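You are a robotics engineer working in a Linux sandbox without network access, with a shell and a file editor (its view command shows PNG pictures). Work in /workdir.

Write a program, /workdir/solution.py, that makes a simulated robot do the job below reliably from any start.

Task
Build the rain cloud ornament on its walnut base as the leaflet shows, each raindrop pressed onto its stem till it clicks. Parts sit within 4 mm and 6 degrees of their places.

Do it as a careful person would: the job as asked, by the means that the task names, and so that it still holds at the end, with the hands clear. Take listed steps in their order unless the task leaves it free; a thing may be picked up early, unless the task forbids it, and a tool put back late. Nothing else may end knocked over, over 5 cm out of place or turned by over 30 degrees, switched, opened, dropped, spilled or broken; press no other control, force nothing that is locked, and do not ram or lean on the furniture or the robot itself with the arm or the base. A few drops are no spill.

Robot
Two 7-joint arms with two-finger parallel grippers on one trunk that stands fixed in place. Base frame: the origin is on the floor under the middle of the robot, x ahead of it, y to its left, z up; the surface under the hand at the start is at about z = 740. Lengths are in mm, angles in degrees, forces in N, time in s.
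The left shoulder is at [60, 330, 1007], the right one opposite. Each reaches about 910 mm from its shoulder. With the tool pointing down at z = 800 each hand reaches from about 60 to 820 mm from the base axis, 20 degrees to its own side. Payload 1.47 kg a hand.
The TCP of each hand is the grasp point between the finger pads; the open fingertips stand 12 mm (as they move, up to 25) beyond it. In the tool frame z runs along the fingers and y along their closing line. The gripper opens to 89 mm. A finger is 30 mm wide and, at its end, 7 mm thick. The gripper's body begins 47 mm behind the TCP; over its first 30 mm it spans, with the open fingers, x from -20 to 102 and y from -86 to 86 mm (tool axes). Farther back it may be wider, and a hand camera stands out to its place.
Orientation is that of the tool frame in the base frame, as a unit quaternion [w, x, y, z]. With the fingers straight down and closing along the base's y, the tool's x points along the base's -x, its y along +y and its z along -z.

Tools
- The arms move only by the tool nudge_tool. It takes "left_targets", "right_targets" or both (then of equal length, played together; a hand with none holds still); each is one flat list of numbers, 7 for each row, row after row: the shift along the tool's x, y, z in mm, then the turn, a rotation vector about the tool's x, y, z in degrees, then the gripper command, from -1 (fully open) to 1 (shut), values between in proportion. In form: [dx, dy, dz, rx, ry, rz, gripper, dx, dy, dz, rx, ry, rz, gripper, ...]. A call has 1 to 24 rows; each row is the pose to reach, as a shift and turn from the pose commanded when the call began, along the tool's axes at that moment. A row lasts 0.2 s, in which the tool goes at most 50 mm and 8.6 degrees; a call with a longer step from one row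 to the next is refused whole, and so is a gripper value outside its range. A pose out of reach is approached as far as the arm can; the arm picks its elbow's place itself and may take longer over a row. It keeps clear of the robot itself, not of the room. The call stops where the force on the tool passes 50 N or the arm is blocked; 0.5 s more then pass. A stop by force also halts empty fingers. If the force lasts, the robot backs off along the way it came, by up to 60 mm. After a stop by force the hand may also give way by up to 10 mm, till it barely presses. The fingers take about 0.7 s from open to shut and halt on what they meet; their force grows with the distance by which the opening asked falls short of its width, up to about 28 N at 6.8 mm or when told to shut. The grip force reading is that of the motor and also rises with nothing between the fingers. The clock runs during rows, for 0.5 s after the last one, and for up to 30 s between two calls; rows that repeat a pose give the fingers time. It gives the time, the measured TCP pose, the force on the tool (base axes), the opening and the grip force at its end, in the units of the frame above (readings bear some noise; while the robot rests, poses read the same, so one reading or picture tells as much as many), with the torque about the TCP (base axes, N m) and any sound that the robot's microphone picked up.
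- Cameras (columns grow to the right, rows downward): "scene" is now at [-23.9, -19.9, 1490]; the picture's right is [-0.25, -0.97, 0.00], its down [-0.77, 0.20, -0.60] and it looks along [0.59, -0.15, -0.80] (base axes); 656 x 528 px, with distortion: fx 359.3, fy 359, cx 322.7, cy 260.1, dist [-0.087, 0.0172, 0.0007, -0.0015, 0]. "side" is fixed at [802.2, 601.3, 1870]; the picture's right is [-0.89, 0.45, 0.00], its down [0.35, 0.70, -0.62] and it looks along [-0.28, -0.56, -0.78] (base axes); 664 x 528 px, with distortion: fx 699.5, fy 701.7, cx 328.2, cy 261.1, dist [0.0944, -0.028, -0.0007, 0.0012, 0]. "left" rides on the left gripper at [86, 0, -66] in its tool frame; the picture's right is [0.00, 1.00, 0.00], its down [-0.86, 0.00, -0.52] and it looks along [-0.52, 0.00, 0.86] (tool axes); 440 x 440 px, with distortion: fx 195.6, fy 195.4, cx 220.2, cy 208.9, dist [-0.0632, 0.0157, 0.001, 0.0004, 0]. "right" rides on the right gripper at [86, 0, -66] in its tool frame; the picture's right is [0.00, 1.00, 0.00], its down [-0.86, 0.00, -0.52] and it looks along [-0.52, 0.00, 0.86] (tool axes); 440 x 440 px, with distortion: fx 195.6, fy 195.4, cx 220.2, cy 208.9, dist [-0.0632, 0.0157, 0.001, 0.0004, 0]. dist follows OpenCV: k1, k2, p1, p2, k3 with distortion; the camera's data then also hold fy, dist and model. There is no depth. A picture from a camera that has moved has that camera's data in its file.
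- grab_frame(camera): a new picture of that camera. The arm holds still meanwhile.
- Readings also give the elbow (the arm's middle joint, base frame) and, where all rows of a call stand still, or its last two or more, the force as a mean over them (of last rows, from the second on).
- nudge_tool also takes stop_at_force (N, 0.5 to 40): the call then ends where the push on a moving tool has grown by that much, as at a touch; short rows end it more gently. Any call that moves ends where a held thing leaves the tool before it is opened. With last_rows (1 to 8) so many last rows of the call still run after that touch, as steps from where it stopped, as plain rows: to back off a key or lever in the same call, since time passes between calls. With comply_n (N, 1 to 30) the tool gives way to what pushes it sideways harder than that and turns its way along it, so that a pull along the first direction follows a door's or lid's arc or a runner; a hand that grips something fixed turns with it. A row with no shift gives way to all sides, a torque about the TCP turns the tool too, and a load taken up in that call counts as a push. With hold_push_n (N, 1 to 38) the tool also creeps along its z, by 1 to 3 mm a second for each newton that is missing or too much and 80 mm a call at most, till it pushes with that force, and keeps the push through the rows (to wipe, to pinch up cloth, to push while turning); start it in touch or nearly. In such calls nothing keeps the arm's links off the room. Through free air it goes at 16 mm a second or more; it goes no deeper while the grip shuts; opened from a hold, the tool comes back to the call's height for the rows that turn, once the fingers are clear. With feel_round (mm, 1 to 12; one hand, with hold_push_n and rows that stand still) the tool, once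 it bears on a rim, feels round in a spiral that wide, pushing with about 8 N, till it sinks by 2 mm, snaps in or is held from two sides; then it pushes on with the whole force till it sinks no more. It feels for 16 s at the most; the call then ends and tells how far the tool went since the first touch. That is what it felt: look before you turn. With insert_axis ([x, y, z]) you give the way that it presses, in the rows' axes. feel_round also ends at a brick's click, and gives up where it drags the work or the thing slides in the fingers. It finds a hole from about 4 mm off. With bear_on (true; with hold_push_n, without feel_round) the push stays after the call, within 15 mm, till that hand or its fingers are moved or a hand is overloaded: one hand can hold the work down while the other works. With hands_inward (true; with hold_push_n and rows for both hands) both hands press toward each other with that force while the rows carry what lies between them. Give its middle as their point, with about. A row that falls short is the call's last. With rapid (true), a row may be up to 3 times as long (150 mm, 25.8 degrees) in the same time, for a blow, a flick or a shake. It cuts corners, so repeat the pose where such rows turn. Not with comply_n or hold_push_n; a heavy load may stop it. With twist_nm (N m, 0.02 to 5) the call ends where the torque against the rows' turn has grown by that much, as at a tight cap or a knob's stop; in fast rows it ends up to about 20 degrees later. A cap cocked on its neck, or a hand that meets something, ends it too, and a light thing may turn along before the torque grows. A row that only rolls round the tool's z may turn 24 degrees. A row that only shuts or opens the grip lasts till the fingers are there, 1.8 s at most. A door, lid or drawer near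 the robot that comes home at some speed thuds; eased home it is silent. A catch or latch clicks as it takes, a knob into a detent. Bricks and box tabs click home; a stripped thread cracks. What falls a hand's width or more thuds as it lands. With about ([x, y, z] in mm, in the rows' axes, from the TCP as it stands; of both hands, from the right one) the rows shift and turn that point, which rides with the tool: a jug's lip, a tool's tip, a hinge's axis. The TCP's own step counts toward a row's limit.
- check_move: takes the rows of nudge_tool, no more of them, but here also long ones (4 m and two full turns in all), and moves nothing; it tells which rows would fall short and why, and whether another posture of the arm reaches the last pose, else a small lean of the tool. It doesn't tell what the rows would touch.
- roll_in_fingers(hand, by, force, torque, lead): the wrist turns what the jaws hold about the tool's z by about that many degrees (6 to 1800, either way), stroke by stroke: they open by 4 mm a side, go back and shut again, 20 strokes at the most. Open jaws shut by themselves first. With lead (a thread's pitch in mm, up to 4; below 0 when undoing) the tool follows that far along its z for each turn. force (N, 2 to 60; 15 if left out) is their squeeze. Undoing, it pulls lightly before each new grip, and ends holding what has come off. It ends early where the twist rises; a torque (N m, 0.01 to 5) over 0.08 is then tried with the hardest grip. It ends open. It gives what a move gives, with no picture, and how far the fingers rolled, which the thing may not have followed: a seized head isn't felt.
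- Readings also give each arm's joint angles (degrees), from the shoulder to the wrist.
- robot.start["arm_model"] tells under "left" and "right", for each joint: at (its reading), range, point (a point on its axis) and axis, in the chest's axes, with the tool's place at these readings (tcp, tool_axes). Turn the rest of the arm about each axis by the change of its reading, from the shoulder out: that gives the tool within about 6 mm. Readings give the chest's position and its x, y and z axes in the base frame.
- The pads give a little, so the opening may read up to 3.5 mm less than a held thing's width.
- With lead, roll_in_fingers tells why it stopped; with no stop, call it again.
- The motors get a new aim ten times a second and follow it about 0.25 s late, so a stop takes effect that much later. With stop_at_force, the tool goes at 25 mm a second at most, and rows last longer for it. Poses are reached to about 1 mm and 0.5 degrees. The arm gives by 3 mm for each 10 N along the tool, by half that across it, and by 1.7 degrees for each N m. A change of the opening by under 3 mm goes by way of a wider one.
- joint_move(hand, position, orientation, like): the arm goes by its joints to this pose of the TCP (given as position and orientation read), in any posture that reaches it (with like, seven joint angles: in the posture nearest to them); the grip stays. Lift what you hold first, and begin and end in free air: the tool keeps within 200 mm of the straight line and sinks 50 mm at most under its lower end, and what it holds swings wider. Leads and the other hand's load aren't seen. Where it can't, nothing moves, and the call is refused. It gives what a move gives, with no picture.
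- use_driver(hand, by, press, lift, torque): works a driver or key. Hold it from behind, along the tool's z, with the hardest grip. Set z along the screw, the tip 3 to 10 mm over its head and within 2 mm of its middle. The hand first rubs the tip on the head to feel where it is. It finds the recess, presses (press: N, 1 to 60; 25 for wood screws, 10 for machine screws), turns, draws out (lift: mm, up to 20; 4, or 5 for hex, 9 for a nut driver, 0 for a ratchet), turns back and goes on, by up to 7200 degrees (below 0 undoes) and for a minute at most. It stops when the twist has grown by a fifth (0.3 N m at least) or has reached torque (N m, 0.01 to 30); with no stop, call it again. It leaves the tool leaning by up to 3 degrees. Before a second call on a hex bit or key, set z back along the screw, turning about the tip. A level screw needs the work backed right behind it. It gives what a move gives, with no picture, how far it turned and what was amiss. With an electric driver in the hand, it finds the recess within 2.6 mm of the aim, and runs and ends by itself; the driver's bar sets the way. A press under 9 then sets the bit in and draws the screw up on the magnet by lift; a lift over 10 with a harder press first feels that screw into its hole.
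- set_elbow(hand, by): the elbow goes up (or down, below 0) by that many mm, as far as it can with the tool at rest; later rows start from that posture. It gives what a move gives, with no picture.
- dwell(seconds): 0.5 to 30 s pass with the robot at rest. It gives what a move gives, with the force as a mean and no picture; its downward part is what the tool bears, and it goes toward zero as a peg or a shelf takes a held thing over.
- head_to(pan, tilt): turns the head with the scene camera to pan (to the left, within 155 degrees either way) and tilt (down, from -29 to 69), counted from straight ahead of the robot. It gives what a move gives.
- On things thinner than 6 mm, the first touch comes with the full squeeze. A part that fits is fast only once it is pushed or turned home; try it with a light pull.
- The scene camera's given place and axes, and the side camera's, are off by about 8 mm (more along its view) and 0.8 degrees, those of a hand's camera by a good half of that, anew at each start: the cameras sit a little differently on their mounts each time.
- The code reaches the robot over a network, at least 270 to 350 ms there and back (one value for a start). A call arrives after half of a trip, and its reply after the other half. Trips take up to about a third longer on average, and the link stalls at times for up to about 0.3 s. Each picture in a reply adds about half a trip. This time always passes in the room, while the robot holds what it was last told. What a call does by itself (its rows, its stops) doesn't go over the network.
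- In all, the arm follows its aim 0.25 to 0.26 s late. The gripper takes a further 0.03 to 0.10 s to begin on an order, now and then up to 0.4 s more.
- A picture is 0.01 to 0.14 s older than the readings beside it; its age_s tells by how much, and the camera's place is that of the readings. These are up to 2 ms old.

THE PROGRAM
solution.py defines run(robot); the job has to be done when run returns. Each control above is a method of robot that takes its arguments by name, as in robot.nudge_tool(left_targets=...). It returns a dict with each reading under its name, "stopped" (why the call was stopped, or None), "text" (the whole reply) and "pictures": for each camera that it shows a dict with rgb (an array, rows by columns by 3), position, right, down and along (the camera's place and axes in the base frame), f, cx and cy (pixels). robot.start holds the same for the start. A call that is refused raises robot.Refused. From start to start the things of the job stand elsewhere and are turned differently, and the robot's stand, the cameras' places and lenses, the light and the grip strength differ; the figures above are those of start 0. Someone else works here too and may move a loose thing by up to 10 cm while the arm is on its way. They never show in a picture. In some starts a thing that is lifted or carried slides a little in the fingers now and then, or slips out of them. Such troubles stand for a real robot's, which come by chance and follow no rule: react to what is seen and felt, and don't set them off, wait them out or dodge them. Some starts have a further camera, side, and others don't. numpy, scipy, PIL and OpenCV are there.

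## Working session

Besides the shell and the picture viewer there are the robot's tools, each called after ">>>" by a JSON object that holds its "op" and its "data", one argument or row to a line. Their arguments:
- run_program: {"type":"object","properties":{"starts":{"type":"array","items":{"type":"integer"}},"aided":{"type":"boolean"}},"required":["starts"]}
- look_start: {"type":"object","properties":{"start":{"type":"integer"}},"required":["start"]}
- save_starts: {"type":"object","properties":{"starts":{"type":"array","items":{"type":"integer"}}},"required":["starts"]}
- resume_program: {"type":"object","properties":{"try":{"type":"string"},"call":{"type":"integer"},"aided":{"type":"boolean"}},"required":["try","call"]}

Start 0 reads:
time_s: 0.0
left_position: [440.2, 142.3, 997.8]
left_orientation: [0.0, 0.0, 1.0, 0.0]
left_contact_force: [0.0, -0.4, 0.3]
left_moment: [0.01, -0.04, 0.01]
left_gripper_width: 88.8
left_grip_force: 0.1
left_joint angles: [39.9, -10.0, -12.7, 122.3, -2.4, 67.5, -151.7]
left_elbow: [65.3, 337.8, 1304.1]
right_position: [424.0, -324.5, 1069.9]
right_orientation: [0.0, 0.0, 1.0, 0.0]
right_contact_force: [0.7, 0.6, -0.1]
right_moment: [0.02, 0.0, -0.04]
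right_gripper_width: 88.9
right_grip_force: 0.1
right_joint angles: [-64.1, -37.9, 46.7, 120.5, 26.6, 87.8, 154.8]
right_elbow: [27.5, -177.4, 1260.9]
chest position: [0.1, 0.1, 1006.9]
chest axes: [[1.0, 0.0004, 0.0], [-0.0004, 1.0, 0.0], [0.0, 0.0, 1.0]]
head pan, tilt: [-14.3, 52.9]
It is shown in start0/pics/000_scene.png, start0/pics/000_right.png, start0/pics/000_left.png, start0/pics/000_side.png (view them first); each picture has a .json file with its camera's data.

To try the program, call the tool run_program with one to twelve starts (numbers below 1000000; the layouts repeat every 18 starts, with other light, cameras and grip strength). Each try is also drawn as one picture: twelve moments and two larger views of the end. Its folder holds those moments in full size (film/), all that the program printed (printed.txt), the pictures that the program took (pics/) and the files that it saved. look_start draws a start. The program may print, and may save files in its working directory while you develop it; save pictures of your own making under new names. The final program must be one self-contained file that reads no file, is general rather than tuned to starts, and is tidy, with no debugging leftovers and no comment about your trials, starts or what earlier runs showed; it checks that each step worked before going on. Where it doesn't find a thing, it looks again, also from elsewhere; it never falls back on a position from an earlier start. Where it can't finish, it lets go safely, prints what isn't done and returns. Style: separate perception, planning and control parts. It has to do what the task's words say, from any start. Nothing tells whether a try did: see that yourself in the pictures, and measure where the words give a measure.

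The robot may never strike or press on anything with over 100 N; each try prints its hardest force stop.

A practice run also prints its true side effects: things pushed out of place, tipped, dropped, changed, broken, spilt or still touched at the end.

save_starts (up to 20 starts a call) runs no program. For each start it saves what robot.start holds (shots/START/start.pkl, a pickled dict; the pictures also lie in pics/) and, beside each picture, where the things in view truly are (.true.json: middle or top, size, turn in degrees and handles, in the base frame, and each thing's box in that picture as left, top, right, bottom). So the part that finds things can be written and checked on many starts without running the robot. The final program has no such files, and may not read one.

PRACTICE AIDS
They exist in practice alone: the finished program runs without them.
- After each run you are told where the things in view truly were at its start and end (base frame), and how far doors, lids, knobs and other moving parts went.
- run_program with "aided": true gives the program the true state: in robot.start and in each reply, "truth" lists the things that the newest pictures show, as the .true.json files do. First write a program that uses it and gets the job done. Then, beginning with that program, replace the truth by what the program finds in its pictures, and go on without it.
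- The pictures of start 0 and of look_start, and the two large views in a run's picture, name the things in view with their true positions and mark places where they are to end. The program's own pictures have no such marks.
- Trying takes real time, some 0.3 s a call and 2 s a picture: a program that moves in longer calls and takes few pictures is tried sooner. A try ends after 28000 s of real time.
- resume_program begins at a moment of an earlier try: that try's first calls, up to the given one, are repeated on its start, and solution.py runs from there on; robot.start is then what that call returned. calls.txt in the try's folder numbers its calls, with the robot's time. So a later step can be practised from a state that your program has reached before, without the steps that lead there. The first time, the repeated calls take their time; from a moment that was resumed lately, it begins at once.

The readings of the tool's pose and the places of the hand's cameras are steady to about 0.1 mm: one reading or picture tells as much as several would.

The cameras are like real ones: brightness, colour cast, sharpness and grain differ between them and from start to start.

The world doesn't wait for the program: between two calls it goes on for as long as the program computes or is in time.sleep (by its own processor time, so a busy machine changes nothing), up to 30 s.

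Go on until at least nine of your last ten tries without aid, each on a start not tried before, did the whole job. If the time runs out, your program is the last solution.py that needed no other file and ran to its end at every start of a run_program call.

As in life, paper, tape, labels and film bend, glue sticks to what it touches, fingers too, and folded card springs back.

```bash
cd /workdir; ls -laR . | head -50; cat start0/pics/*.json; nproc; free -g; python3 -c "import cv2, scipy, numpy; print(cv2.__version__, scipy.__version__, numpy.__version__)"; pip list 2>/dev/null
```

```text
.:
total 16
drwxr-xr-x  4 agent agent 4096 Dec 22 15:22 .
drwxr-xr-x 22 root  root  4096 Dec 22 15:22 ..
drwxr-xr-x  2 agent agent 4096 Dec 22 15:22 pics
drwxr-xr-x  3 agent agent 4096 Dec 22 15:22 start0

./pics:
total 8
drwxr-xr-x 2 agent agent 4096 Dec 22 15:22 .
drwxr-xr-x 4 agent agent 4096 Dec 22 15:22 ..

./start0:
total 12
drwxr-xr-x 3 agent agent 4096 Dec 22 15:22 .
drwxr-xr-x 4 agent agent 4096 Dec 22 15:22 ..
drwxr-xr-x 2 agent agent 4096 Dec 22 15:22 pics

./start0/pics:
total 1312
drwxr-xr-x 2 agent agent   4096 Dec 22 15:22 .
drwxr-xr-x 3 agent agent   4096 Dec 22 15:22 ..
-rw-r--r-- 1 agent agent    268 Jan  1  1970 000_left.json
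-rw-r--r-- 1 agent agent 228768 Jan  1  1970 000_left.png
-rw-r--r-- 1 agent agent    269 Jan  1  1970 000_right.json
-rw-r--r-- 1 agent agent 231384 Jan  1  1970 000_right.png
-rw-r--r-- 1 agent agent    274 Jan  1  1970 000_scene.json
-rw-r--r-- 1 agent agent 402842 Jan  1  1970 000_scene.png
-rw-r--r-- 1 agent agent    273 Jan  1  1970 000_side.json
-rw-r--r-- 1 agent agent 446856 Jan  1  1970 000_side.png
{"position": [354.7, 143.0, 1063.6], "right": [-0.0016, 1.0, -0.0009], "down": [0.8554, 0.0018, 0.518], "along": [0.518, 0.0001, -0.8554], "f": 195.6, "cx": 220.2, "cy": 208.9, "fy": 195.4, "dist": [-0.0632, 0.0157, 0.001, 0.0004, 0], "model": "radial", "age_s": 0.03}{"position": [337.3, -324.0, 1136.4], "right": [-0.0013, 1.0, -0.001], "down": [0.8554, 0.0017, 0.518], "along": [0.518, -0.0002, -0.8554], "f": 195.6, "cx": 220.2, "cy": 208.9, "fy": 195.4, "dist": [-0.0632, 0.0157, 0.001, 0.0004, 0], "model": "radial", "age_s": 0.02}{"position": [-23.9, -19.9, 1490.0], "right": [-0.246, -0.9693, 0.0], "down": [-0.7726, 0.1961, -0.6038], "along": [0.5853, -0.1485, -0.7971], "f": 359.3, "cx": 322.7, "cy": 260.1, "fy": 359.0, "dist": [-0.087, 0.0172, 0.0007, -0.0015, 0], "model": "radial", "age_s": 0.013}{"position": [802.2, 601.3, 1870.0], "right": [-0.8937, 0.4487, 0.0], "down": [0.3514, 0.6998, -0.6219], "along": [-0.279, -0.5558, -0.7831], "f": 699.5, "cx": 328.2, "cy": 261.1, "fy": 701.7, "dist": [0.0944, -0.028, -0.0007, 0.0012, 0], "model": "radial", "age_s": 0.024}2
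               total        used        free      shared  buff/cache   available
Mem:               3           0           3           0           0           3
Swap:              0           0           0
4.12.0 1.16.1 2.3.5
```

View /workdir/start0/pics/000_scene.png

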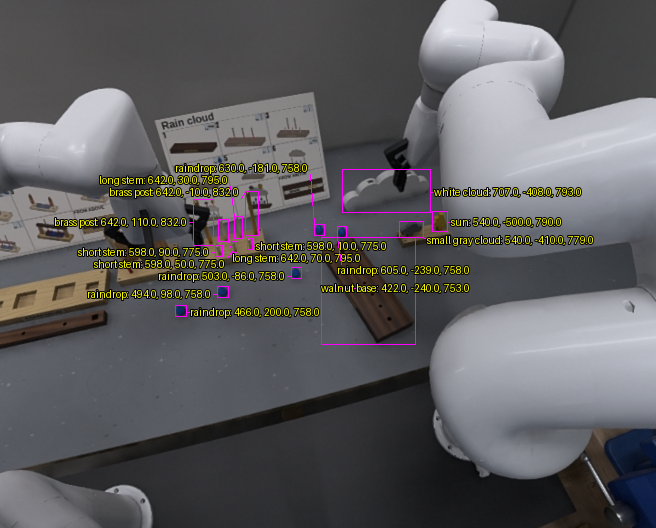

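View /workdir/start0/pics/000_right.png

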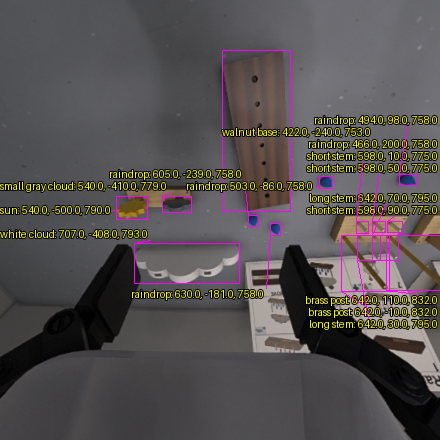

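View /workdir/start0/pics/000_left.png

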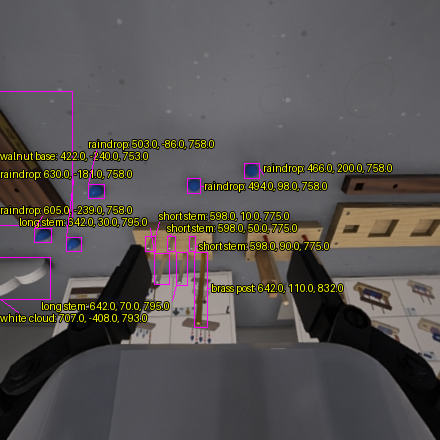

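View /workdir/start0/pics/000_side.png

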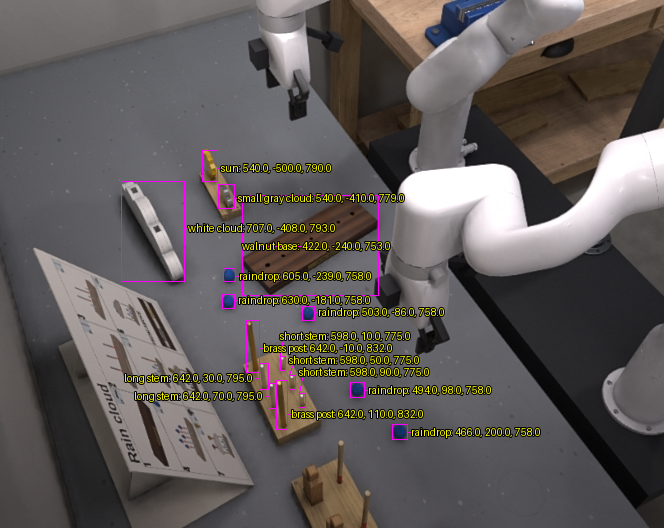

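>>> {"op": "save_starts", "data": {
  "starts": [0,1,2,3,4,5,6,7,8,9,10,11,12,13,14,15,16,17]
}}

```text
shots/0: start.pkl, pics/000_scene.true.json, pics/000_right.true.json, pics/000_left.true.json, pics/000_side.true.json
shots/1: start.pkl, pics/000_scene.true.json, pics/000_right.true.json, pics/000_left.true.json, pics/000_side.true.json
shots/2: start.pkl, pics/000_scene.true.json, pics/000_right.true.json, pics/000_left.true.json, pics/000_side.true.json
shots/3: start.pkl, pics/000_scene.true.json, pics/000_right.true.json, pics/000_left.true.json, pics/000_side.true.json
shots/4: start.pkl, pics/000_scene.true.json, pics/000_right.true.json, pics/000_left.true.json, pics/000_side.true.json
shots/5: start.pkl, pics/000_scene.true.json, pics/000_right.true.json, pics/000_left.true.json, pics/000_side.true.json
shots/6: start.pkl, pics/000_scene.true.json, pics/000_right.true.json, pics/000_left.true.json, pics/000_side.true.json
shots/7: start.pkl, pics/000_scene.true.json, pics/000_right.true.json, pics/000_left.true.json, pics/000_side.true.json
shots/8: start.pkl, pics/000_scene.true.json, pics/000_right.true.json, pics/000_left.true.json, pics/000_side.true.json
shots/9: start.pkl, pics/000_scene.true.json, pics/000_right.true.json, pics/000_left.true.json, pics/000_side.true.json
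shots/10: start.pkl, pics/000_scene.true.json, pics/000_right.true.json, pics/000_left.true.json, pics/000_side.true.json
shots/11: start.pkl, pics/000_scene.true.json, pics/000_right.true.json, pics/000_left.true.json, pics/000_side.true.json
shots/12: start.pkl, pics/000_scene.true.json, pics/000_right.true.json, pics/000_left.true.json, pics/000_side.true.json
shots/13: start.pkl, pics/000_scene.true.json, pics/000_right.true.json, pics/000_left.true.json, pics/000_side.true.json
shots/14: start.pkl, pics/000_scene.true.json, pics/000_right.true.json, pics/000_left.true.json, pics/000_side.true.json
shots/15: start.pkl, pics/000_scene.true.json, pics/000_right.true.json, pics/000_left.true.json, pics/000_side.true.json
shots/16: start.pkl, pics/000_scene.true.json, pics/000_right.true.json, pics/000_left.true.json, pics/000_side.true.json
shots/17: start.pkl, pics/000_scene.true.json, pics/000_right.true.json, pics/000_left.true.json, pics/000_side.true.json
```

```bash
cd /workdir; ls -R shots | head -40; cat shots/0/pics/*scene*.true.json
```

```text
shots:
0
1
10
11
12
13
14
15
16
17
2
3
4
5
6
7
8
9

shots/0:
pics
start.pkl

shots/0/pics:
000_left.json
000_left.png
000_left.true.json
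000_right.json
000_right.png
000_right.true.json
000_scene.json
000_scene.png
000_scene.true.json
000_side.json
000_side.png
000_side.true.json

shots/1:
pics
{"time_s": 0.0, "things": [{"name": "walnut base", "centre": [422.0, -240.0, 753.0], "size": [280.0, 96.0, 26.0], "yaw": -168.0, "tilt": 0, "foot_top_z": [740.0, 766.0], "box": [321, 237, 415, 344]}, {"name": "brass post", "centre": [642.0, 110.0, 832.0], "size": [10.0, 10.0, 175.0], "yaw": -90.0, "tilt": 0, "foot_top_z": [745.0, 920.0], "box": [193, 199, 213, 245]}, {"name": "brass post", "centre": [642.0, -10.0, 832.0], "size": [10.0, 10.0, 175.0], "yaw": -90.0, "tilt": 0, "foot_top_z": [745.0, 920.0], "box": [245, 191, 258, 235]}, {"name": "short stem", "centre": [598.0, 90.0, 775.0], "size": [8.0, 8.0, 60.0], "yaw": -90.0, "tilt": 0, "foot_top_z": [745.0, 805.0], "box": [215, 245, 222, 256]}, {"name": "long stem", "centre": [642.0, 70.0, 795.0], "size": [8.0, 8.0, 100.0], "yaw": -90.0, "tilt": 0, "foot_top_z": [745.0, 845.0], "box": [218, 219, 228, 241]}, {"name": "short stem", "centre": [598.0, 50.0, 775.0], "size": [8.0, 8.0, 60.0], "yaw": -90.0, "tilt": 0, "foot_top_z": [745.0, 805.0], "box": [231, 241, 237, 252]}, {"name": "long stem", "centre": [642.0, 30.0, 795.0], "size": [8.0, 8.0, 100.0], "yaw": -90.0, "tilt": 0, "foot_top_z": [745.0, 845.0], "box": [234, 216, 242, 238]}, {"name": "short stem", "centre": [598.0, 10.0, 775.0], "size": [8.0, 8.0, 60.0], "yaw": -90.0, "tilt": 0, "foot_top_z": [745.0, 805.0], "box": [247, 238, 252, 249]}, {"name": "white cloud", "centre": [707.0, -408.0, 793.0], "size": [276.0, 24.0, 106.0], "yaw": -86.0, "tilt": 0, "foot_top_z": [740.0, 846.0], "box": [342, 169, 430, 212]}, {"name": "small gray cloud", "centre": [540.0, -410.0, 779.0], "size": [62.0, 10.0, 66.0], "yaw": -90.0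, "tilt": 0, "foot_top_z": [746.0, 812.0], "box": [399, 221, 423, 237]}, {"name": "sun", "centre": [540.0, -500.0, 790.0], "size": [57.0, 10.0, 88.0], "yaw": -90.0, "tilt": 0, "foot_top_z": [746.0, 834.0], "box": [432, 211, 447, 231]}, {"name": "raindrop", "centre": [605.0, -239.0, 758.0], "size": [24.0, 24.0, 35.0], "yaw": -68.0, "tilt": 0, "foot_top_z": [740.0, 775.0], "box": [337, 226, 346, 237]}, {"name": "raindrop", "centre": [466.0, 200.0, 758.0], "size": [24.0, 24.0, 35.0], "yaw": -175.0, "tilt": 0, "foot_top_z": [740.0, 775.0], "box": [175, 305, 186, 316]}, {"name": "raindrop", "centre": [630.0, -181.0, 758.0], "size": [24.0, 24.0, 35.0], "yaw": 31.0, "tilt": 0, "foot_top_z": [740.0, 775.0], "box": [314, 224, 324, 235]}, {"name": "raindrop", "centre": [494.0, 98.0, 758.0], "size": [24.0, 24.0, 35.0], "yaw": -146.0, "tilt": 0, "foot_top_z": [740.0, 775.0], "box": [217, 286, 228, 297]}, {"name": "raindrop", "centre": [503.0, -86.0, 758.0], "size": [24.0, 24.0, 35.0], "yaw": 9.0, "tilt": 0, "foot_top_z": [740.0, 775.0], "box": [291, 267, 301, 278]}]}
```

```bash
cd /workdir; cat > lib0.py <<'E'
import json,pickle,glob,numpy as np
def truth(s):
    T=[]
    for f in sorted(glob.glob(f'shots/{s}/pics/*.true.json')):
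        for t in json.load(open(f))['things']:
            if not any(u['name']==t['name'] and u.get('centre')==t.get('centre') for u in T): T.append(t)
    return T
E
python3 -c "
from lib0 import *
d=pickle.load(open('shots/0/start.pkl','rb'))
for k,v in d.items():
    if k!='pictures': print(k,':',v)
print({k:{a:(b if a!='rgb' else b.shape) for a,b in v.items()} for k,v in d['pictures'].items()})
for s in range(18):
    d=pickle.load(open(f'shots/{s}/start.pkl','rb'))
    print('START',s,list(d['pictures']),d['left_position'],d['right_position'],d.get('chest position'),d.get('head pan, tilt'))
    for t in sorted(truth(s),key=lambda t:t['name']): print('   ',t['name'],t['centre'],t['size'],t['yaw'],t['tilt'],t['foot_top_z'],[k for k in t if k not in('name','centre','size','yaw','tilt','foot_top_z','box')] or '') if s<4 else None
"
python3 -c "
from PIL import Image
W=Image.new('RGB',(656*3,528*2))
for i in range(6): W.paste(Image.open(f'/workdir/shots/{i}/pics/000_scene.png'),(656*(i%3),528*(i//3)))
W.save('/workdir/pics/m1.png')
"
```

```text
stopped : None
text : time_s: 0.0
left_position: [440.2, 142.3, 997.8]
left_orientation: [0.0, 0.0, 1.0, 0.0]
left_contact_force: [0.0, -0.4, 0.3]
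left_moment: [0.01, -0.04, 0.01]
left_gripper_width: 88.8
left_grip_force: 0.1
left_joint angles: [39.9, -10.0, -12.7, 122.3, -2.4, 67.5, -151.7]
left_elbow: [65.3, 337.8, 1304.1]
right_position: [424.0, -324.5, 1069.9]
right_orientation: [0.0, 0.0, 1.0, 0.0]
right_contact_force: [0.7, 0.6, -0.1]
right_moment: [0.02, 0.0, -0.04]
right_gripper_width: 88.9
right_grip_force: 0.1
right_joint angles: [-64.1, -37.9, 46.7, 120.5, 26.6, 87.8, 154.8]
right_elbow: [27.5, -177.4, 1260.9]
chest position: [0.1, 0.1, 1006.9]
chest axes: [[1.0, 0.0004, 0.0], [-0.0004, 1.0, 0.0], [0.0, 0.0, 1.0]]
head pan, tilt: [-14.3, 52.9]
time_s : 0.0
left_position : [440.2, 142.3, 997.8]
left_orientation : [0.0, 0.0, 1.0, 0.0]
left_contact_force : [0.0, -0.4, 0.3]
left_moment : [0.01, -0.04, 0.01]
left_gripper_width : 88.8
left_grip_force : 0.1
left_joint angles : [39.9, -10.0, -12.7, 122.3, -2.4, 67.5, -151.7]
left_elbow : [65.3, 337.8, 1304.1]
right_position : [424.0, -324.5, 1069.9]
right_orientation : [0.0, 0.0, 1.0, 0.0]
right_contact_force : [0.7, 0.6, -0.1]
right_moment : [0.02, 0.0, -0.04]
right_gripper_width : 88.9
right_grip_force : 0.1
right_joint angles : [-64.1, -37.9, 46.7, 120.5, 26.6, 87.8, 154.8]
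right_elbow : [27.5, -177.4, 1260.9]
chest position : [0.1, 0.1, 1006.9]
chest axes : [[1.0, 0.0004, 0.0], [-0.0004, 1.0, 0.0], [0.0, 0.0, 1.0]]
head pan, tilt : [-14.3, 52.9]
arm_model : {'left': {'at': [39.9, -9.98, -12.74, 122.28, -2.37, 67.48, -151.72], 'range': [[-175.0, 175.0], [-116.0, 118.0], [-175.0, 175.0], [-3.0, 181.0], [-175.0, 175.0], [-95.0, 178.0], [-175.0, 175.0]], 'point': [[60.0, 330.0, 0.0], [60.0, 330.0, 0.0], [21.1, 362.6, 288.6], [67.2, 339.1, 297.4], [373.5, 178.1, 237.8], [373.5, 178.1, 237.8], [440.4, 142.1, 140.8]], 'axis': [[0.0, 0.0, -1.0], [0.6415, 0.7671, 0.0], [0.1329, -0.1111, -0.9849], [0.4591, 0.8876, -0.0382], [-0.8136, 0.4374, 0.3831], [0.4735, 0.8808, 0.0], [0.0, 0.0, 1.0]], 'slides': [False, False, False, False, False, False, False], 'tcp': [440.4, 142.1, -9.0], 'tool_axes': [[-1.0, -0.0003, 0.0], [-0.0003, 1.0, 0.0], [0.0, 0.0, -1.0]]}, 'right': {'at': [-64.09, -37.85, 46.74, 120.46, 26.57, 87.84, 154.8], 'range': [[-175.0, 175.0], [-116.0, 118.0], [-175.0, 175.0], [-3.0, 181.0], [-175.0, 175.0], [-95.0, 178.0], [-175.0, 175.0]], 'point': [[60.0, -330.0, 0.0], [60.0, -330.0, 0.0], [-18.6, -168.3, 231.3], [28.2, -177.1, 253.4], [355.1, -292.5, 309.8], [355.1, -292.5, 309.8], [423.9, -324.8, 212.8]], 'axis': [[0.0, 0.0, 1.0], [0.8995, 0.4369, 0.0], [-0.2681, 0.552, 0.7896], [0.3653, 0.8166, -0.4469], [0.9043, -0.4251, -0.0377], [0.4254, 0.905, 0.0], [0.0, 0.0, -1.0]], 'slides': [False, False, False, False, False, False, False], 'tcp': [423.9, -324.8, 63.0], 'tool_axes': [[-1.0, -0.0004, 0.0], [-0.0004, 1.0, 0.0], [0.0, 0.0, -1.0]]}}
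{'scene': {'position': array([ -23.9,  -19.9, 1490. ]), 'right': array([-0.246 , -0.9693,  0.    ]), 'down': array([-0.7726,  0.1961, -0.6038]), 'along': array([ 0.5853, -0.1485, -0.7971]), 'f': 359.3, 'cx': 322.7, 'cy': 260.1, 'fy': 359.0, 'dist': array([-0.087 ,  0.0172,  0.0007, -0.0015,  0.    ]), 'model': 'radial', 'age_s': 0.013, 'rgb': (528, 656, 3)}, 'right': {'position': array([ 337.3, -324. , 1136.4]), 'right': array([-0.0013,  1.    , -0.001 ]), 'down': array([0.8554, 0.0017, 0.518 ]), 'along': array([ 5.180e-01, -2.000e-04, -8.554e-01]), 'f': 195.6, 'cx': 220.2, 'cy': 208.9, 'fy': 195.4, 'dist': array([-0.0632,  0.0157,  0.001 ,  0.0004,  0.    ]), 'model': 'radial', 'age_s': 0.02, 'rgb': (440, 440, 3)}, 'left': {'position': array([ 354.7,  143. , 1063.6]), 'right': array([-1.6e-03,  1.0e+00, -9.0e-04]), 'down': array([0.8554, 0.0018, 0.518 ]), 'along': array([ 5.180e-01,  1.000e-04, -8.554e-01]), 'f': 195.6, 'cx': 220.2, 'cy': 208.9, 'fy': 195.4, 'dist': array([-0.0632,  0.0157,  0.001 ,  0.0004,  0.    ]), 'model': 'radial', 'age_s': 0.03, 'rgb': (440, 440, 3)}, 'side': {'position': array([ 802.2,  601.3, 1870. ]), 'right': array([-0.8937,  0.4487,  0.    ]), 'down': array([ 0.3514,  0.6998, -0.6219]), 'along': array([-0.279 , -0.5558, -0.7831]), 'f': 699.5, 'cx': 328.2, 'cy': 261.1, 'fy': 701.7, 'dist': array([ 0.0944, -0.028 , -0.0007,  0.0012,  0.    ]), 'model': 'radial', 'age_s': 0.024, 'rgb': (528, 664, 3)}}
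START 0 ['scene', 'right', 'left', 'side'] [440.2, 142.3, 997.8] [424.0, -324.5, 1069.9] [0.1, 0.1, 1006.9] [-14.3, 52.9]
    brass post [642.0, 110.0, 832.0] [10.0, 10.0, 175.0] -90.0 0 [745.0, 920.0] 
    brass post [642.0, -10.0, 832.0] [10.0, 10.0, 175.0] -90.0 0 [745.0, 920.0] 
    long stem [642.0, 70.0, 795.0] [8.0, 8.0, 100.0] -90.0 0 [745.0, 845.0] 
    long stem [642.0, 30.0, 795.0] [8.0, 8.0, 100.0] -90.0 0 [745.0, 845.0] 
    raindrop [605.0, -239.0, 758.0] [24.0, 24.0, 35.0] -68.0 0 [740.0, 775.0] 
    raindrop [466.0, 200.0, 758.0] [24.0, 24.0, 35.0] -175.0 0 [740.0, 775.0] 
    raindrop [630.0, -181.0, 758.0] [24.0, 24.0, 35.0] 31.0 0 [740.0, 775.0] 
    raindrop [494.0, 98.0, 758.0] [24.0, 24.0, 35.0] -146.0 0 [740.0, 775.0] 
    raindrop [503.0, -86.0, 758.0] [24.0, 24.0, 35.0] 9.0 0 [740.0, 775.0] 
    short stem [598.0, 90.0, 775.0] [8.0, 8.0, 60.0] -90.0 0 [745.0, 805.0] 
    short stem [598.0, 50.0, 775.0] [8.0, 8.0, 60.0] -90.0 0 [745.0, 805.0] 
    short stem [598.0, 10.0, 775.0] [8.0, 8.0, 60.0] -90.0 0 [745.0, 805.0] 
    small gray cloud [540.0, -410.0, 779.0] [62.0, 10.0, 66.0] -90.0 0 [746.0, 812.0] 
    sun [540.0, -500.0, 790.0] [57.0, 10.0, 88.0] -90.0 0 [746.0, 834.0] 
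    walnut base [422.0, -240.0, 753.0] [280.0, 96.0, 26.0] -168.0 0 [740.0, 766.0] 
    white cloud [707.0, -408.0, 793.0] [276.0, 24.0, 106.0] -86.0 0 [740.0, 846.0] 
START 1 ['scene', 'right', 'left', 'side'] [417.6, 509.8, 1091.3] [411.4, -340.7, 1053.5] [0.1, 0.0, 1007.1] [-19.1, 52.1]
    brass post [642.0, 60.0, 832.0] [10.0, 10.0, 175.0] -90.0 0 [745.0, 920.0] 
    brass post [642.0, -60.0, 832.0] [10.0, 10.0, 175.0] -90.0 0 [745.0, 920.0] 
    long stem [642.0, 20.0, 795.0] [8.0, 8.0, 100.0] -90.0 0 [745.0, 845.0] 
    long stem [642.0, -20.0, 795.0] [8.0, 8.0, 100.0] -90.0 0 [745.0, 845.0] 
    raindrop [382.0, -30.0, 758.0] [24.0, 24.0, 35.0] 172.0 0 [740.0, 775.0] 
    raindrop [515.0, -77.0, 758.0] [24.0, 24.0, 35.0] 115.0 0 [740.0, 775.0] 
    raindrop [380.0, -278.0, 758.0] [24.0, 24.0, 35.0] -170.0 0 [740.0, 775.0] 
    raindrop [707.0, -13.0, 758.0] [24.0, 24.0, 35.0] -55.0 0 [740.0, 775.0] 
    raindrop [699.0, -179.0, 758.0] [24.0, 24.0, 35.0] 164.0 0 [740.0, 775.0] 
    short stem [598.0, 40.0, 775.0] [8.0, 8.0, 60.0] -90.0 0 [745.0, 805.0] 
    short stem [598.0, 0.0, 775.0] [8.0, 8.0, 60.0] -90.0 0 [745.0, 805.0] 
    short stem [598.0, -40.0, 775.0] [8.0, 8.0, 60.0] -90.0 0 [745.0, 805.0] 
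    small gray cloud [540.0, -460.0, 779.0] [62.0, 10.0, 66.0] -90.0 0 [746.0, 812.0] 
    sun [540.0, -550.0, 790.0] [57.0, 10.0, 88.0] -90.0 0 [746.0, 834.0] 
    walnut base [585.0, -260.0, 753.0] [280.0, 96.0, 26.0] -90.0 0 [740.0, 766.0] 
    white cloud [671.0, -351.0, 793.0] [276.0, 24.0, 106.0] -86.0 0 [740.0, 846.0] 
START 2 ['scene', 'right', 'left', 'side'] [407.0, 529.5, 1057.3] [372.1, -275.2, 1075.8] [-0.1, 0.1, 1006.9] [-15.4, 51.7]
    brass post [642.0, 110.0, 832.0] [10.0, 10.0, 175.0] -90.0 0 [745.0, 920.0] 
    brass post [642.0, -10.0, 832.0] [10.0, 10.0, 175.0] -90.0 0 [745.0, 920.0] 
    long stem [642.0, 70.0, 795.0] [8.0, 8.0, 100.0] -90.0 0 [745.0, 845.0] 
    long stem [642.0, 30.0, 795.0] [8.0, 8.0, 100.0] -90.0 0 [745.0, 845.0] 
    raindrop [680.0, -74.0, 758.0] [24.0, 24.0, 35.0] 48.0 0 [740.0, 775.0] 
    raindrop [525.0, 88.0, 758.0] [24.0, 24.0, 35.0] -23.0 0 [740.0, 775.0] 
    raindrop [363.0, -98.0, 758.0] [24.0, 24.0, 35.0] -77.0 0 [740.0, 775.0] 
    raindrop [424.0, -130.0, 758.0] [24.0, 24.0, 35.0] -19.0 0 [740.0, 775.0] 
    raindrop [397.0, -320.0, 758.0] [24.0, 24.0, 35.0] 35.0 0 [740.0, 775.0] 
    short stem [598.0, 90.0, 775.0] [8.0, 8.0, 60.0] -90.0 0 [745.0, 805.0] 
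    short stem [598.0, 50.0, 775.0] [8.0, 8.0, 60.0] -90.0 0 [745.0, 805.0] 
    short stem [598.0, 10.0, 775.0] [8.0, 8.0, 60.0] -90.0 0 [745.0, 805.0] 
    small gray cloud [540.0, -410.0, 779.0] [62.0, 10.0, 66.0] -90.0 0 [746.0, 812.0] 
    sun [540.0, -500.0, 790.0] [57.0, 10.0, 88.0] -90.0 0 [746.0, 834.0] 
    walnut base [581.0, -189.0, 753.0] [280.0, 96.0, 26.0] -92.0 0 [740.0, 766.0] 
    white cloud [721.0, -431.0, 793.0] [276.0, 24.0, 106.0] -95.0 0 [740.0, 846.0] 
START 3 ['scene', 'right', 'left', 'side'] [521.2, 93.6, 1004.0] [428.6, -357.9, 1061.5] [0.0, -0.0, 1006.8] [-15.4, 51.1]
    brass post [642.0, 110.0, 832.0] [10.0, 10.0, 175.0] -90.0 0 [745.0, 920.0] 
    brass post [642.0, -10.0, 832.0] [10.0, 10.0, 175.0] -90.0 0 [745.0, 920.0] 
    long stem [642.0, 70.0, 795.0] [8.0, 8.0, 100.0] -90.0 0 [745.0, 845.0] 
    long stem [642.0, 30.0, 795.0] [8.0, 8.0, 100.0] -90.0 0 [745.0, 845.0] 
    raindrop [527.0, 66.0, 758.0] [24.0, 24.0, 35.0] 56.0 0 [740.0, 775.0] 
    raindrop [447.0, -204.0, 758.0] [24.0, 24.0, 35.0] 116.0 0 [740.0, 775.0] 
    raindrop [476.0, -155.0, 758.0] [24.0, 24.0, 35.0] 71.0 0 [740.0, 775.0] 
    raindrop [482.0, 199.0, 758.0] [24.0, 24.0, 35.0] 16.0 0 [740.0, 775.0] 
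    raindrop [417.0, -395.0, 758.0] [24.0, 24.0, 35.0] 148.0 0 [740.0, 775.0] 
    short stem [598.0, 90.0, 775.0] [8.0, 8.0, 60.0] -90.0 0 [745.0, 805.0] 
    short stem [598.0, 50.0, 775.0] [8.0, 8.0, 60.0] -90.0 0 [745.0, 805.0] 
    short stem [598.0, 10.0, 775.0] [8.0, 8.0, 60.0] -90.0 0 [745.0, 805.0] 
    small gray cloud [540.0, -410.0, 779.0] [62.0, 10.0, 66.0] -90.0 0 [746.0, 812.0] 
    sun [540.0, -500.0, 790.0] [57.0, 10.0, 88.0] -90.0 0 [746.0, 834.0] 
    walnut base [579.0, -186.0, 753.0] [280.0, 96.0, 26.0] 86.0 0 [740.0, 766.0] 
    white cloud [728.0, -444.0, 793.0] [276.0, 24.0, 106.0] -62.0 0 [740.0, 846.0] 
START 4 ['scene', 'right', 'left', 'side'] [405.2, 532.9, 1051.1] [487.5, -348.1, 1011.2] [-0.0, 0.1, 1007.0] [-19.3, 47.5]
START 5 ['scene', 'right', 'left', 'side'] [447.2, 119.0, 1011.8] [480.0, -296.4, 999.0] [-0.2, -0.0, 1007.0] [-16.5, 53.6]
START 6 ['scene', 'right', 'left', 'side'] [377.1, 104.7, 1075.9] [426.3, -321.0, 1009.8] [0.1, 0.1, 1006.9] [-12.7, 52.2]
START 7 ['scene', 'right', 'left', 'side'] [437.7, 150.3, 1007.6] [553.9, -315.5, 989.3] [0.1, 0.0, 1007.0] [-22.4, 51.3]
START 8 ['scene', 'right', 'left', 'side'] [511.0, 580.8, 991.4] [419.6, -300.1, 1050.1] [0.0, 0.0, 1007.1] [-14.6, 52.8]
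START 9 ['scene', 'right', 'left', 'side'] [414.2, 516.1, 1093.8] [392.0, -362.8, 1057.4] [0.1, -0.1, 1007.0] [-13.4, 53.7]
START 10 ['scene', 'right', 'left', 'side'] [461.8, 28.4, 1070.1] [443.0, -356.7, 1037.8] [0.1, -0.0, 1007.1] [-14.8, 50.3]
START 11 ['scene', 'right', 'left', 'side'] [413.3, 518.3, 1059.6] [373.0, -327.3, 998.6] [-0.0, -0.0, 1006.9] [-10.0, 43.1]
START 12 ['scene', 'right', 'left', 'side'] [458.7, 62.9, 1017.6] [467.1, -352.8, 1062.7] [-0.1, 0.0, 1007.0] [-15.9, 49.8]
START 13 ['scene', 'right', 'left', 'side'] [562.7, 32.2, 992.9] [356.4, -295.1, 1093.9] [0.1, 0.0, 1007.0] [-12.2, 51.6]
START 14 ['scene', 'right', 'left', 'side'] [445.0, 127.0, 1001.8] [407.5, -287.7, 1093.1] [0.0, -0.0, 1006.9] [-18.8, 53.1]
START 15 ['scene', 'right', 'left', 'side'] [449.0, 112.2, 990.8] [450.2, -284.5, 1021.4] [-0.1, 0.1, 1006.9] [-14.1, 51.5]
START 16 ['scene', 'right', 'left', 'side'] [454.4, 87.7, 995.6] [352.9, -299.4, 1093.0] [-0.1, 0.1, 1007.1] [-11.5, 50.2]
START 17 ['scene', 'right', 'left', 'side'] [382.0, 567.7, 1086.7] [408.5, -217.8, 1060.6] [-0.1, 0.1, 1006.9] [-17.8, 49.7]
```

View /workdir/pics/m1.png

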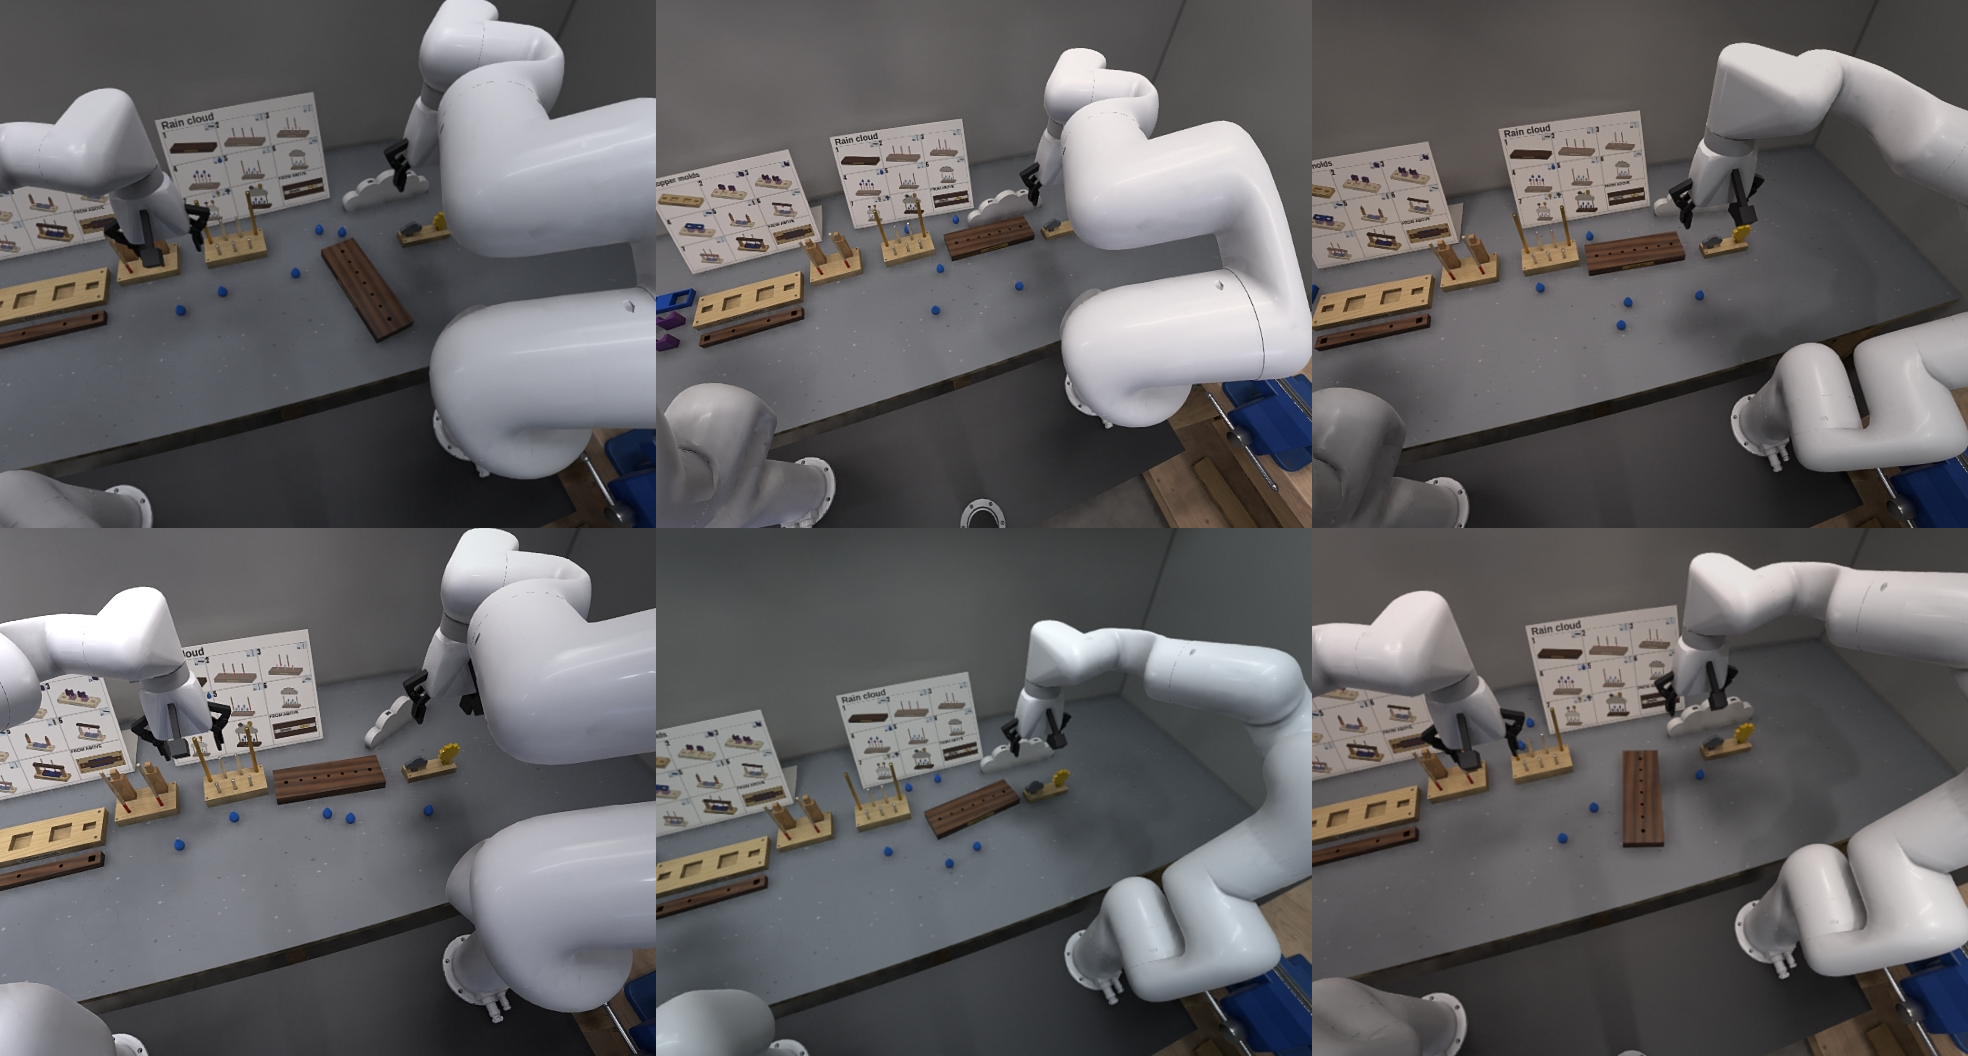

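```bash
cd /workdir; python3 -c "
from PIL import Image
for k in (1,2):
  W=Image.new('RGB',(656*3,528*2))
  for i in range(6): W.paste(Image.open(f'/workdir/shots/{i+6*k}/pics/000_scene.png'),(656*(i%3),528*(i//3)))
  W.save(f'/workdir/pics/m{k+1}.png')
from lib0 import *
import cv2
M=np.full((3*520,6*330+0,3),255,np.uint8)
M=np.full((5*330,4*500,3),255,np.uint8)
for s in range(18):
    im=np.full((330,500,3),255,np.uint8)
    def P(x,y): return (int(250-(y+200)*0.45),int(320-(x-200)*0.45))
    line=[]
    for t in truth(s):
        c=t['centre'];a=np.radians(t['yaw']);u=np.array([np.cos(a),np.sin(a)]);v=np.array([-u[1],u[0]])
        pts=[P(*(np.array(c[:2])+i*u*t['size'][0]/2+j*v*t['size'][1]/2)) for i,j in((1,1),(1,-1),(-1,-1),(-1,1))]
        cv2.polylines(im,[np.array(pts)],True,(255,0,0) if t['name']=='raindrop' else (0,0,0))
        if t['size'][0]>100: cv2.line(im,P(*c[:2]),P(*(c[:2]+u*100)),(0,0,255))
        if t['name'] in('walnut base','white cloud','sun','small gray cloud','brass post'): line.append((t['name'][:7],c,t['yaw']))
    print(s,len(truth(s)),line)
    cv2.putText(im,str(s),(5,20),0,0.7,(0,0,0));cv2.rectangle(im,(0,0),(499,329),(0,0,0))
    M[330*(s//4):330*(s//4+1),500*(s%4):500*(s%4+1)]=im
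cv2.imwrite('pics/map.png',M)
"
```

```text
0 16 [('walnut ', [422.0, -240.0, 753.0], -168.0), ('brass p', [642.0, 110.0, 832.0], -90.0), ('brass p', [642.0, -10.0, 832.0], -90.0), ('white c', [707.0, -408.0, 793.0], -86.0), ('small g', [540.0, -410.0, 779.0], -90.0), ('sun', [540.0, -500.0, 790.0], -90.0)]
1 16 [('walnut ', [585.0, -260.0, 753.0], -90.0), ('brass p', [642.0, 60.0, 832.0], -90.0), ('brass p', [642.0, -60.0, 832.0], -90.0), ('white c', [671.0, -351.0, 793.0], -86.0), ('small g', [540.0, -460.0, 779.0], -90.0), ('sun', [540.0, -550.0, 790.0], -90.0)]
2 16 [('walnut ', [581.0, -189.0, 753.0], -92.0), ('brass p', [642.0, 110.0, 832.0], -90.0), ('brass p', [642.0, -10.0, 832.0], -90.0), ('white c', [721.0, -431.0, 793.0], -95.0), ('small g', [540.0, -410.0, 779.0], -90.0), ('sun', [540.0, -500.0, 790.0], -90.0)]
3 16 [('walnut ', [579.0, -186.0, 753.0], 86.0), ('brass p', [642.0, 110.0, 832.0], -90.0), ('brass p', [642.0, -10.0, 832.0], -90.0), ('white c', [728.0, -444.0, 793.0], -62.0), ('small g', [540.0, -410.0, 779.0], -90.0), ('sun', [540.0, -500.0, 790.0], -90.0)]
4 16 [('walnut ', [553.0, -214.0, 753.0], -80.0), ('brass p', [642.0, 110.0, 832.0], -90.0), ('brass p', [642.0, -10.0, 832.0], -90.0), ('white c', [702.0, -429.0, 793.0], -89.0), ('small g', [540.0, -410.0, 779.0], -90.0), ('sun', [540.0, -500.0, 790.0], -90.0)]
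5 16 [('walnut ', [450.0, -180.0, 753.0], -15.0), ('brass p', [642.0, 110.0, 832.0], -90.0), ('brass p', [642.0, -10.0, 832.0], -90.0), ('white c', [642.0, -451.0, 793.0], -87.0), ('small g', [540.0, -410.0, 779.0], -90.0), ('sun', [540.0, -500.0, 790.0], -90.0)]
6 16 [('walnut ', [474.0, -213.0, 753.0], 0.0), ('brass p', [642.0, 110.0, 832.0], -90.0), ('brass p', [642.0, -10.0, 832.0], -90.0), ('white c', [733.0, -433.0, 793.0], -116.0), ('small g', [540.0, -410.0, 779.0], -90.0), ('sun', [540.0, -500.0, 790.0], -90.0)]
7 16 [('walnut ', [606.0, -183.0, 753.0], -91.0), ('brass p', [642.0, 110.0, 832.0], -90.0), ('brass p', [642.0, -10.0, 832.0], -90.0), ('white c', [692.0, -432.0, 793.0], -90.0), ('small g', [540.0, -410.0, 779.0], -90.0), ('sun', [540.0, -500.0, 790.0], -90.0)]
8 16 [('walnut ', [590.0, -200.0, 753.0], -86.0), ('brass p', [642.0, 110.0, 832.0], -90.0), ('brass p', [642.0, -10.0, 832.0], -90.0), ('white c', [703.0, -427.0, 793.0], -99.0), ('small g', [540.0, -410.0, 779.0], -90.0), ('sun', [540.0, -500.0, 790.0], -90.0)]
9 16 [('walnut ', [379.0, -283.0, 753.0], -168.0), ('brass p', [642.0, 110.0, 832.0], -90.0), ('brass p', [642.0, -10.0, 832.0], -90.0), ('white c', [655.0, -443.0, 793.0], -114.0), ('small g', [540.0, -410.0, 779.0], -90.0), ('sun', [540.0, -500.0, 790.0], -90.0)]
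10 16 [('walnut ', [417.0, -348.0, 753.0], -86.0), ('brass p', [692.0, 60.0, 832.0], -90.0), ('brass p', [692.0, -60.0, 832.0], -90.0), ('white c', [675.0, -339.0, 793.0], -89.0), ('small g', [590.0, -460.0, 779.0], -90.0), ('sun', [590.0, -550.0, 790.0], -90.0)]
11 16 [('walnut ', [538.0, -144.0, 753.0], -4.0), ('brass p', [692.0, 110.0, 832.0], -90.0), ('brass p', [692.0, -10.0, 832.0], -90.0), ('white c', [720.0, -415.0, 793.0], -66.0), ('small g', [590.0, -410.0, 779.0], -90.0), ('sun', [590.0, -500.0, 790.0], -90.0)]
12 16 [('walnut ', [570.0, -326.0, 753.0], 179.0), ('brass p', [692.0, 60.0, 832.0], -90.0), ('brass p', [692.0, -60.0, 832.0], -90.0), ('white c', [675.0, -533.0, 793.0], -84.0), ('small g', [590.0, -460.0, 779.0], -90.0), ('sun', [590.0, -550.0, 790.0], -90.0)]
13 16 [('walnut ', [580.0, -204.0, 753.0], -90.0), ('brass p', [642.0, 110.0, 832.0], -90.0), ('brass p', [642.0, -10.0, 832.0], -90.0), ('white c', [720.0, -402.0, 793.0], -102.0), ('small g', [540.0, -410.0, 779.0], -90.0), ('sun', [540.0, -500.0, 790.0], -90.0)]
14 16 [('walnut ', [570.0, -223.0, 753.0], -89.0), ('brass p', [642.0, 60.0, 832.0], -90.0), ('brass p', [642.0, -60.0, 832.0], -90.0), ('white c', [678.0, -417.0, 793.0], -90.0), ('small g', [540.0, -460.0, 779.0], -90.0), ('sun', [540.0, -550.0, 790.0], -90.0)]
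15 16 [('walnut ', [584.0, -214.0, 753.0], -92.0), ('brass p', [642.0, 110.0, 832.0], -90.0), ('brass p', [642.0, -10.0, 832.0], -90.0), ('white c', [765.0, -406.0, 793.0], -78.0), ('small g', [540.0, -410.0, 779.0], -90.0), ('sun', [540.0, -500.0, 790.0], -90.0)]
16 16 [('walnut ', [614.0, -302.0, 753.0], 90.0), ('brass p', [642.0, 110.0, 832.0], -90.0), ('brass p', [642.0, -10.0, 832.0], -90.0), ('white c', [700.0, -401.0, 793.0], -87.0), ('small g', [540.0, -410.0, 779.0], -90.0), ('sun', [540.0, -500.0, 790.0], -90.0)]
17 16 [('walnut ', [577.0, -184.0, 753.0], -76.0), ('brass p', [642.0, 110.0, 832.0], -90.0), ('brass p', [642.0, -10.0, 832.0], -90.0), ('white c', [754.0, -419.0, 793.0], -103.0), ('small g', [540.0, -410.0, 779.0], -90.0), ('sun', [540.0, -500.0, 790.0], -90.0)]
```

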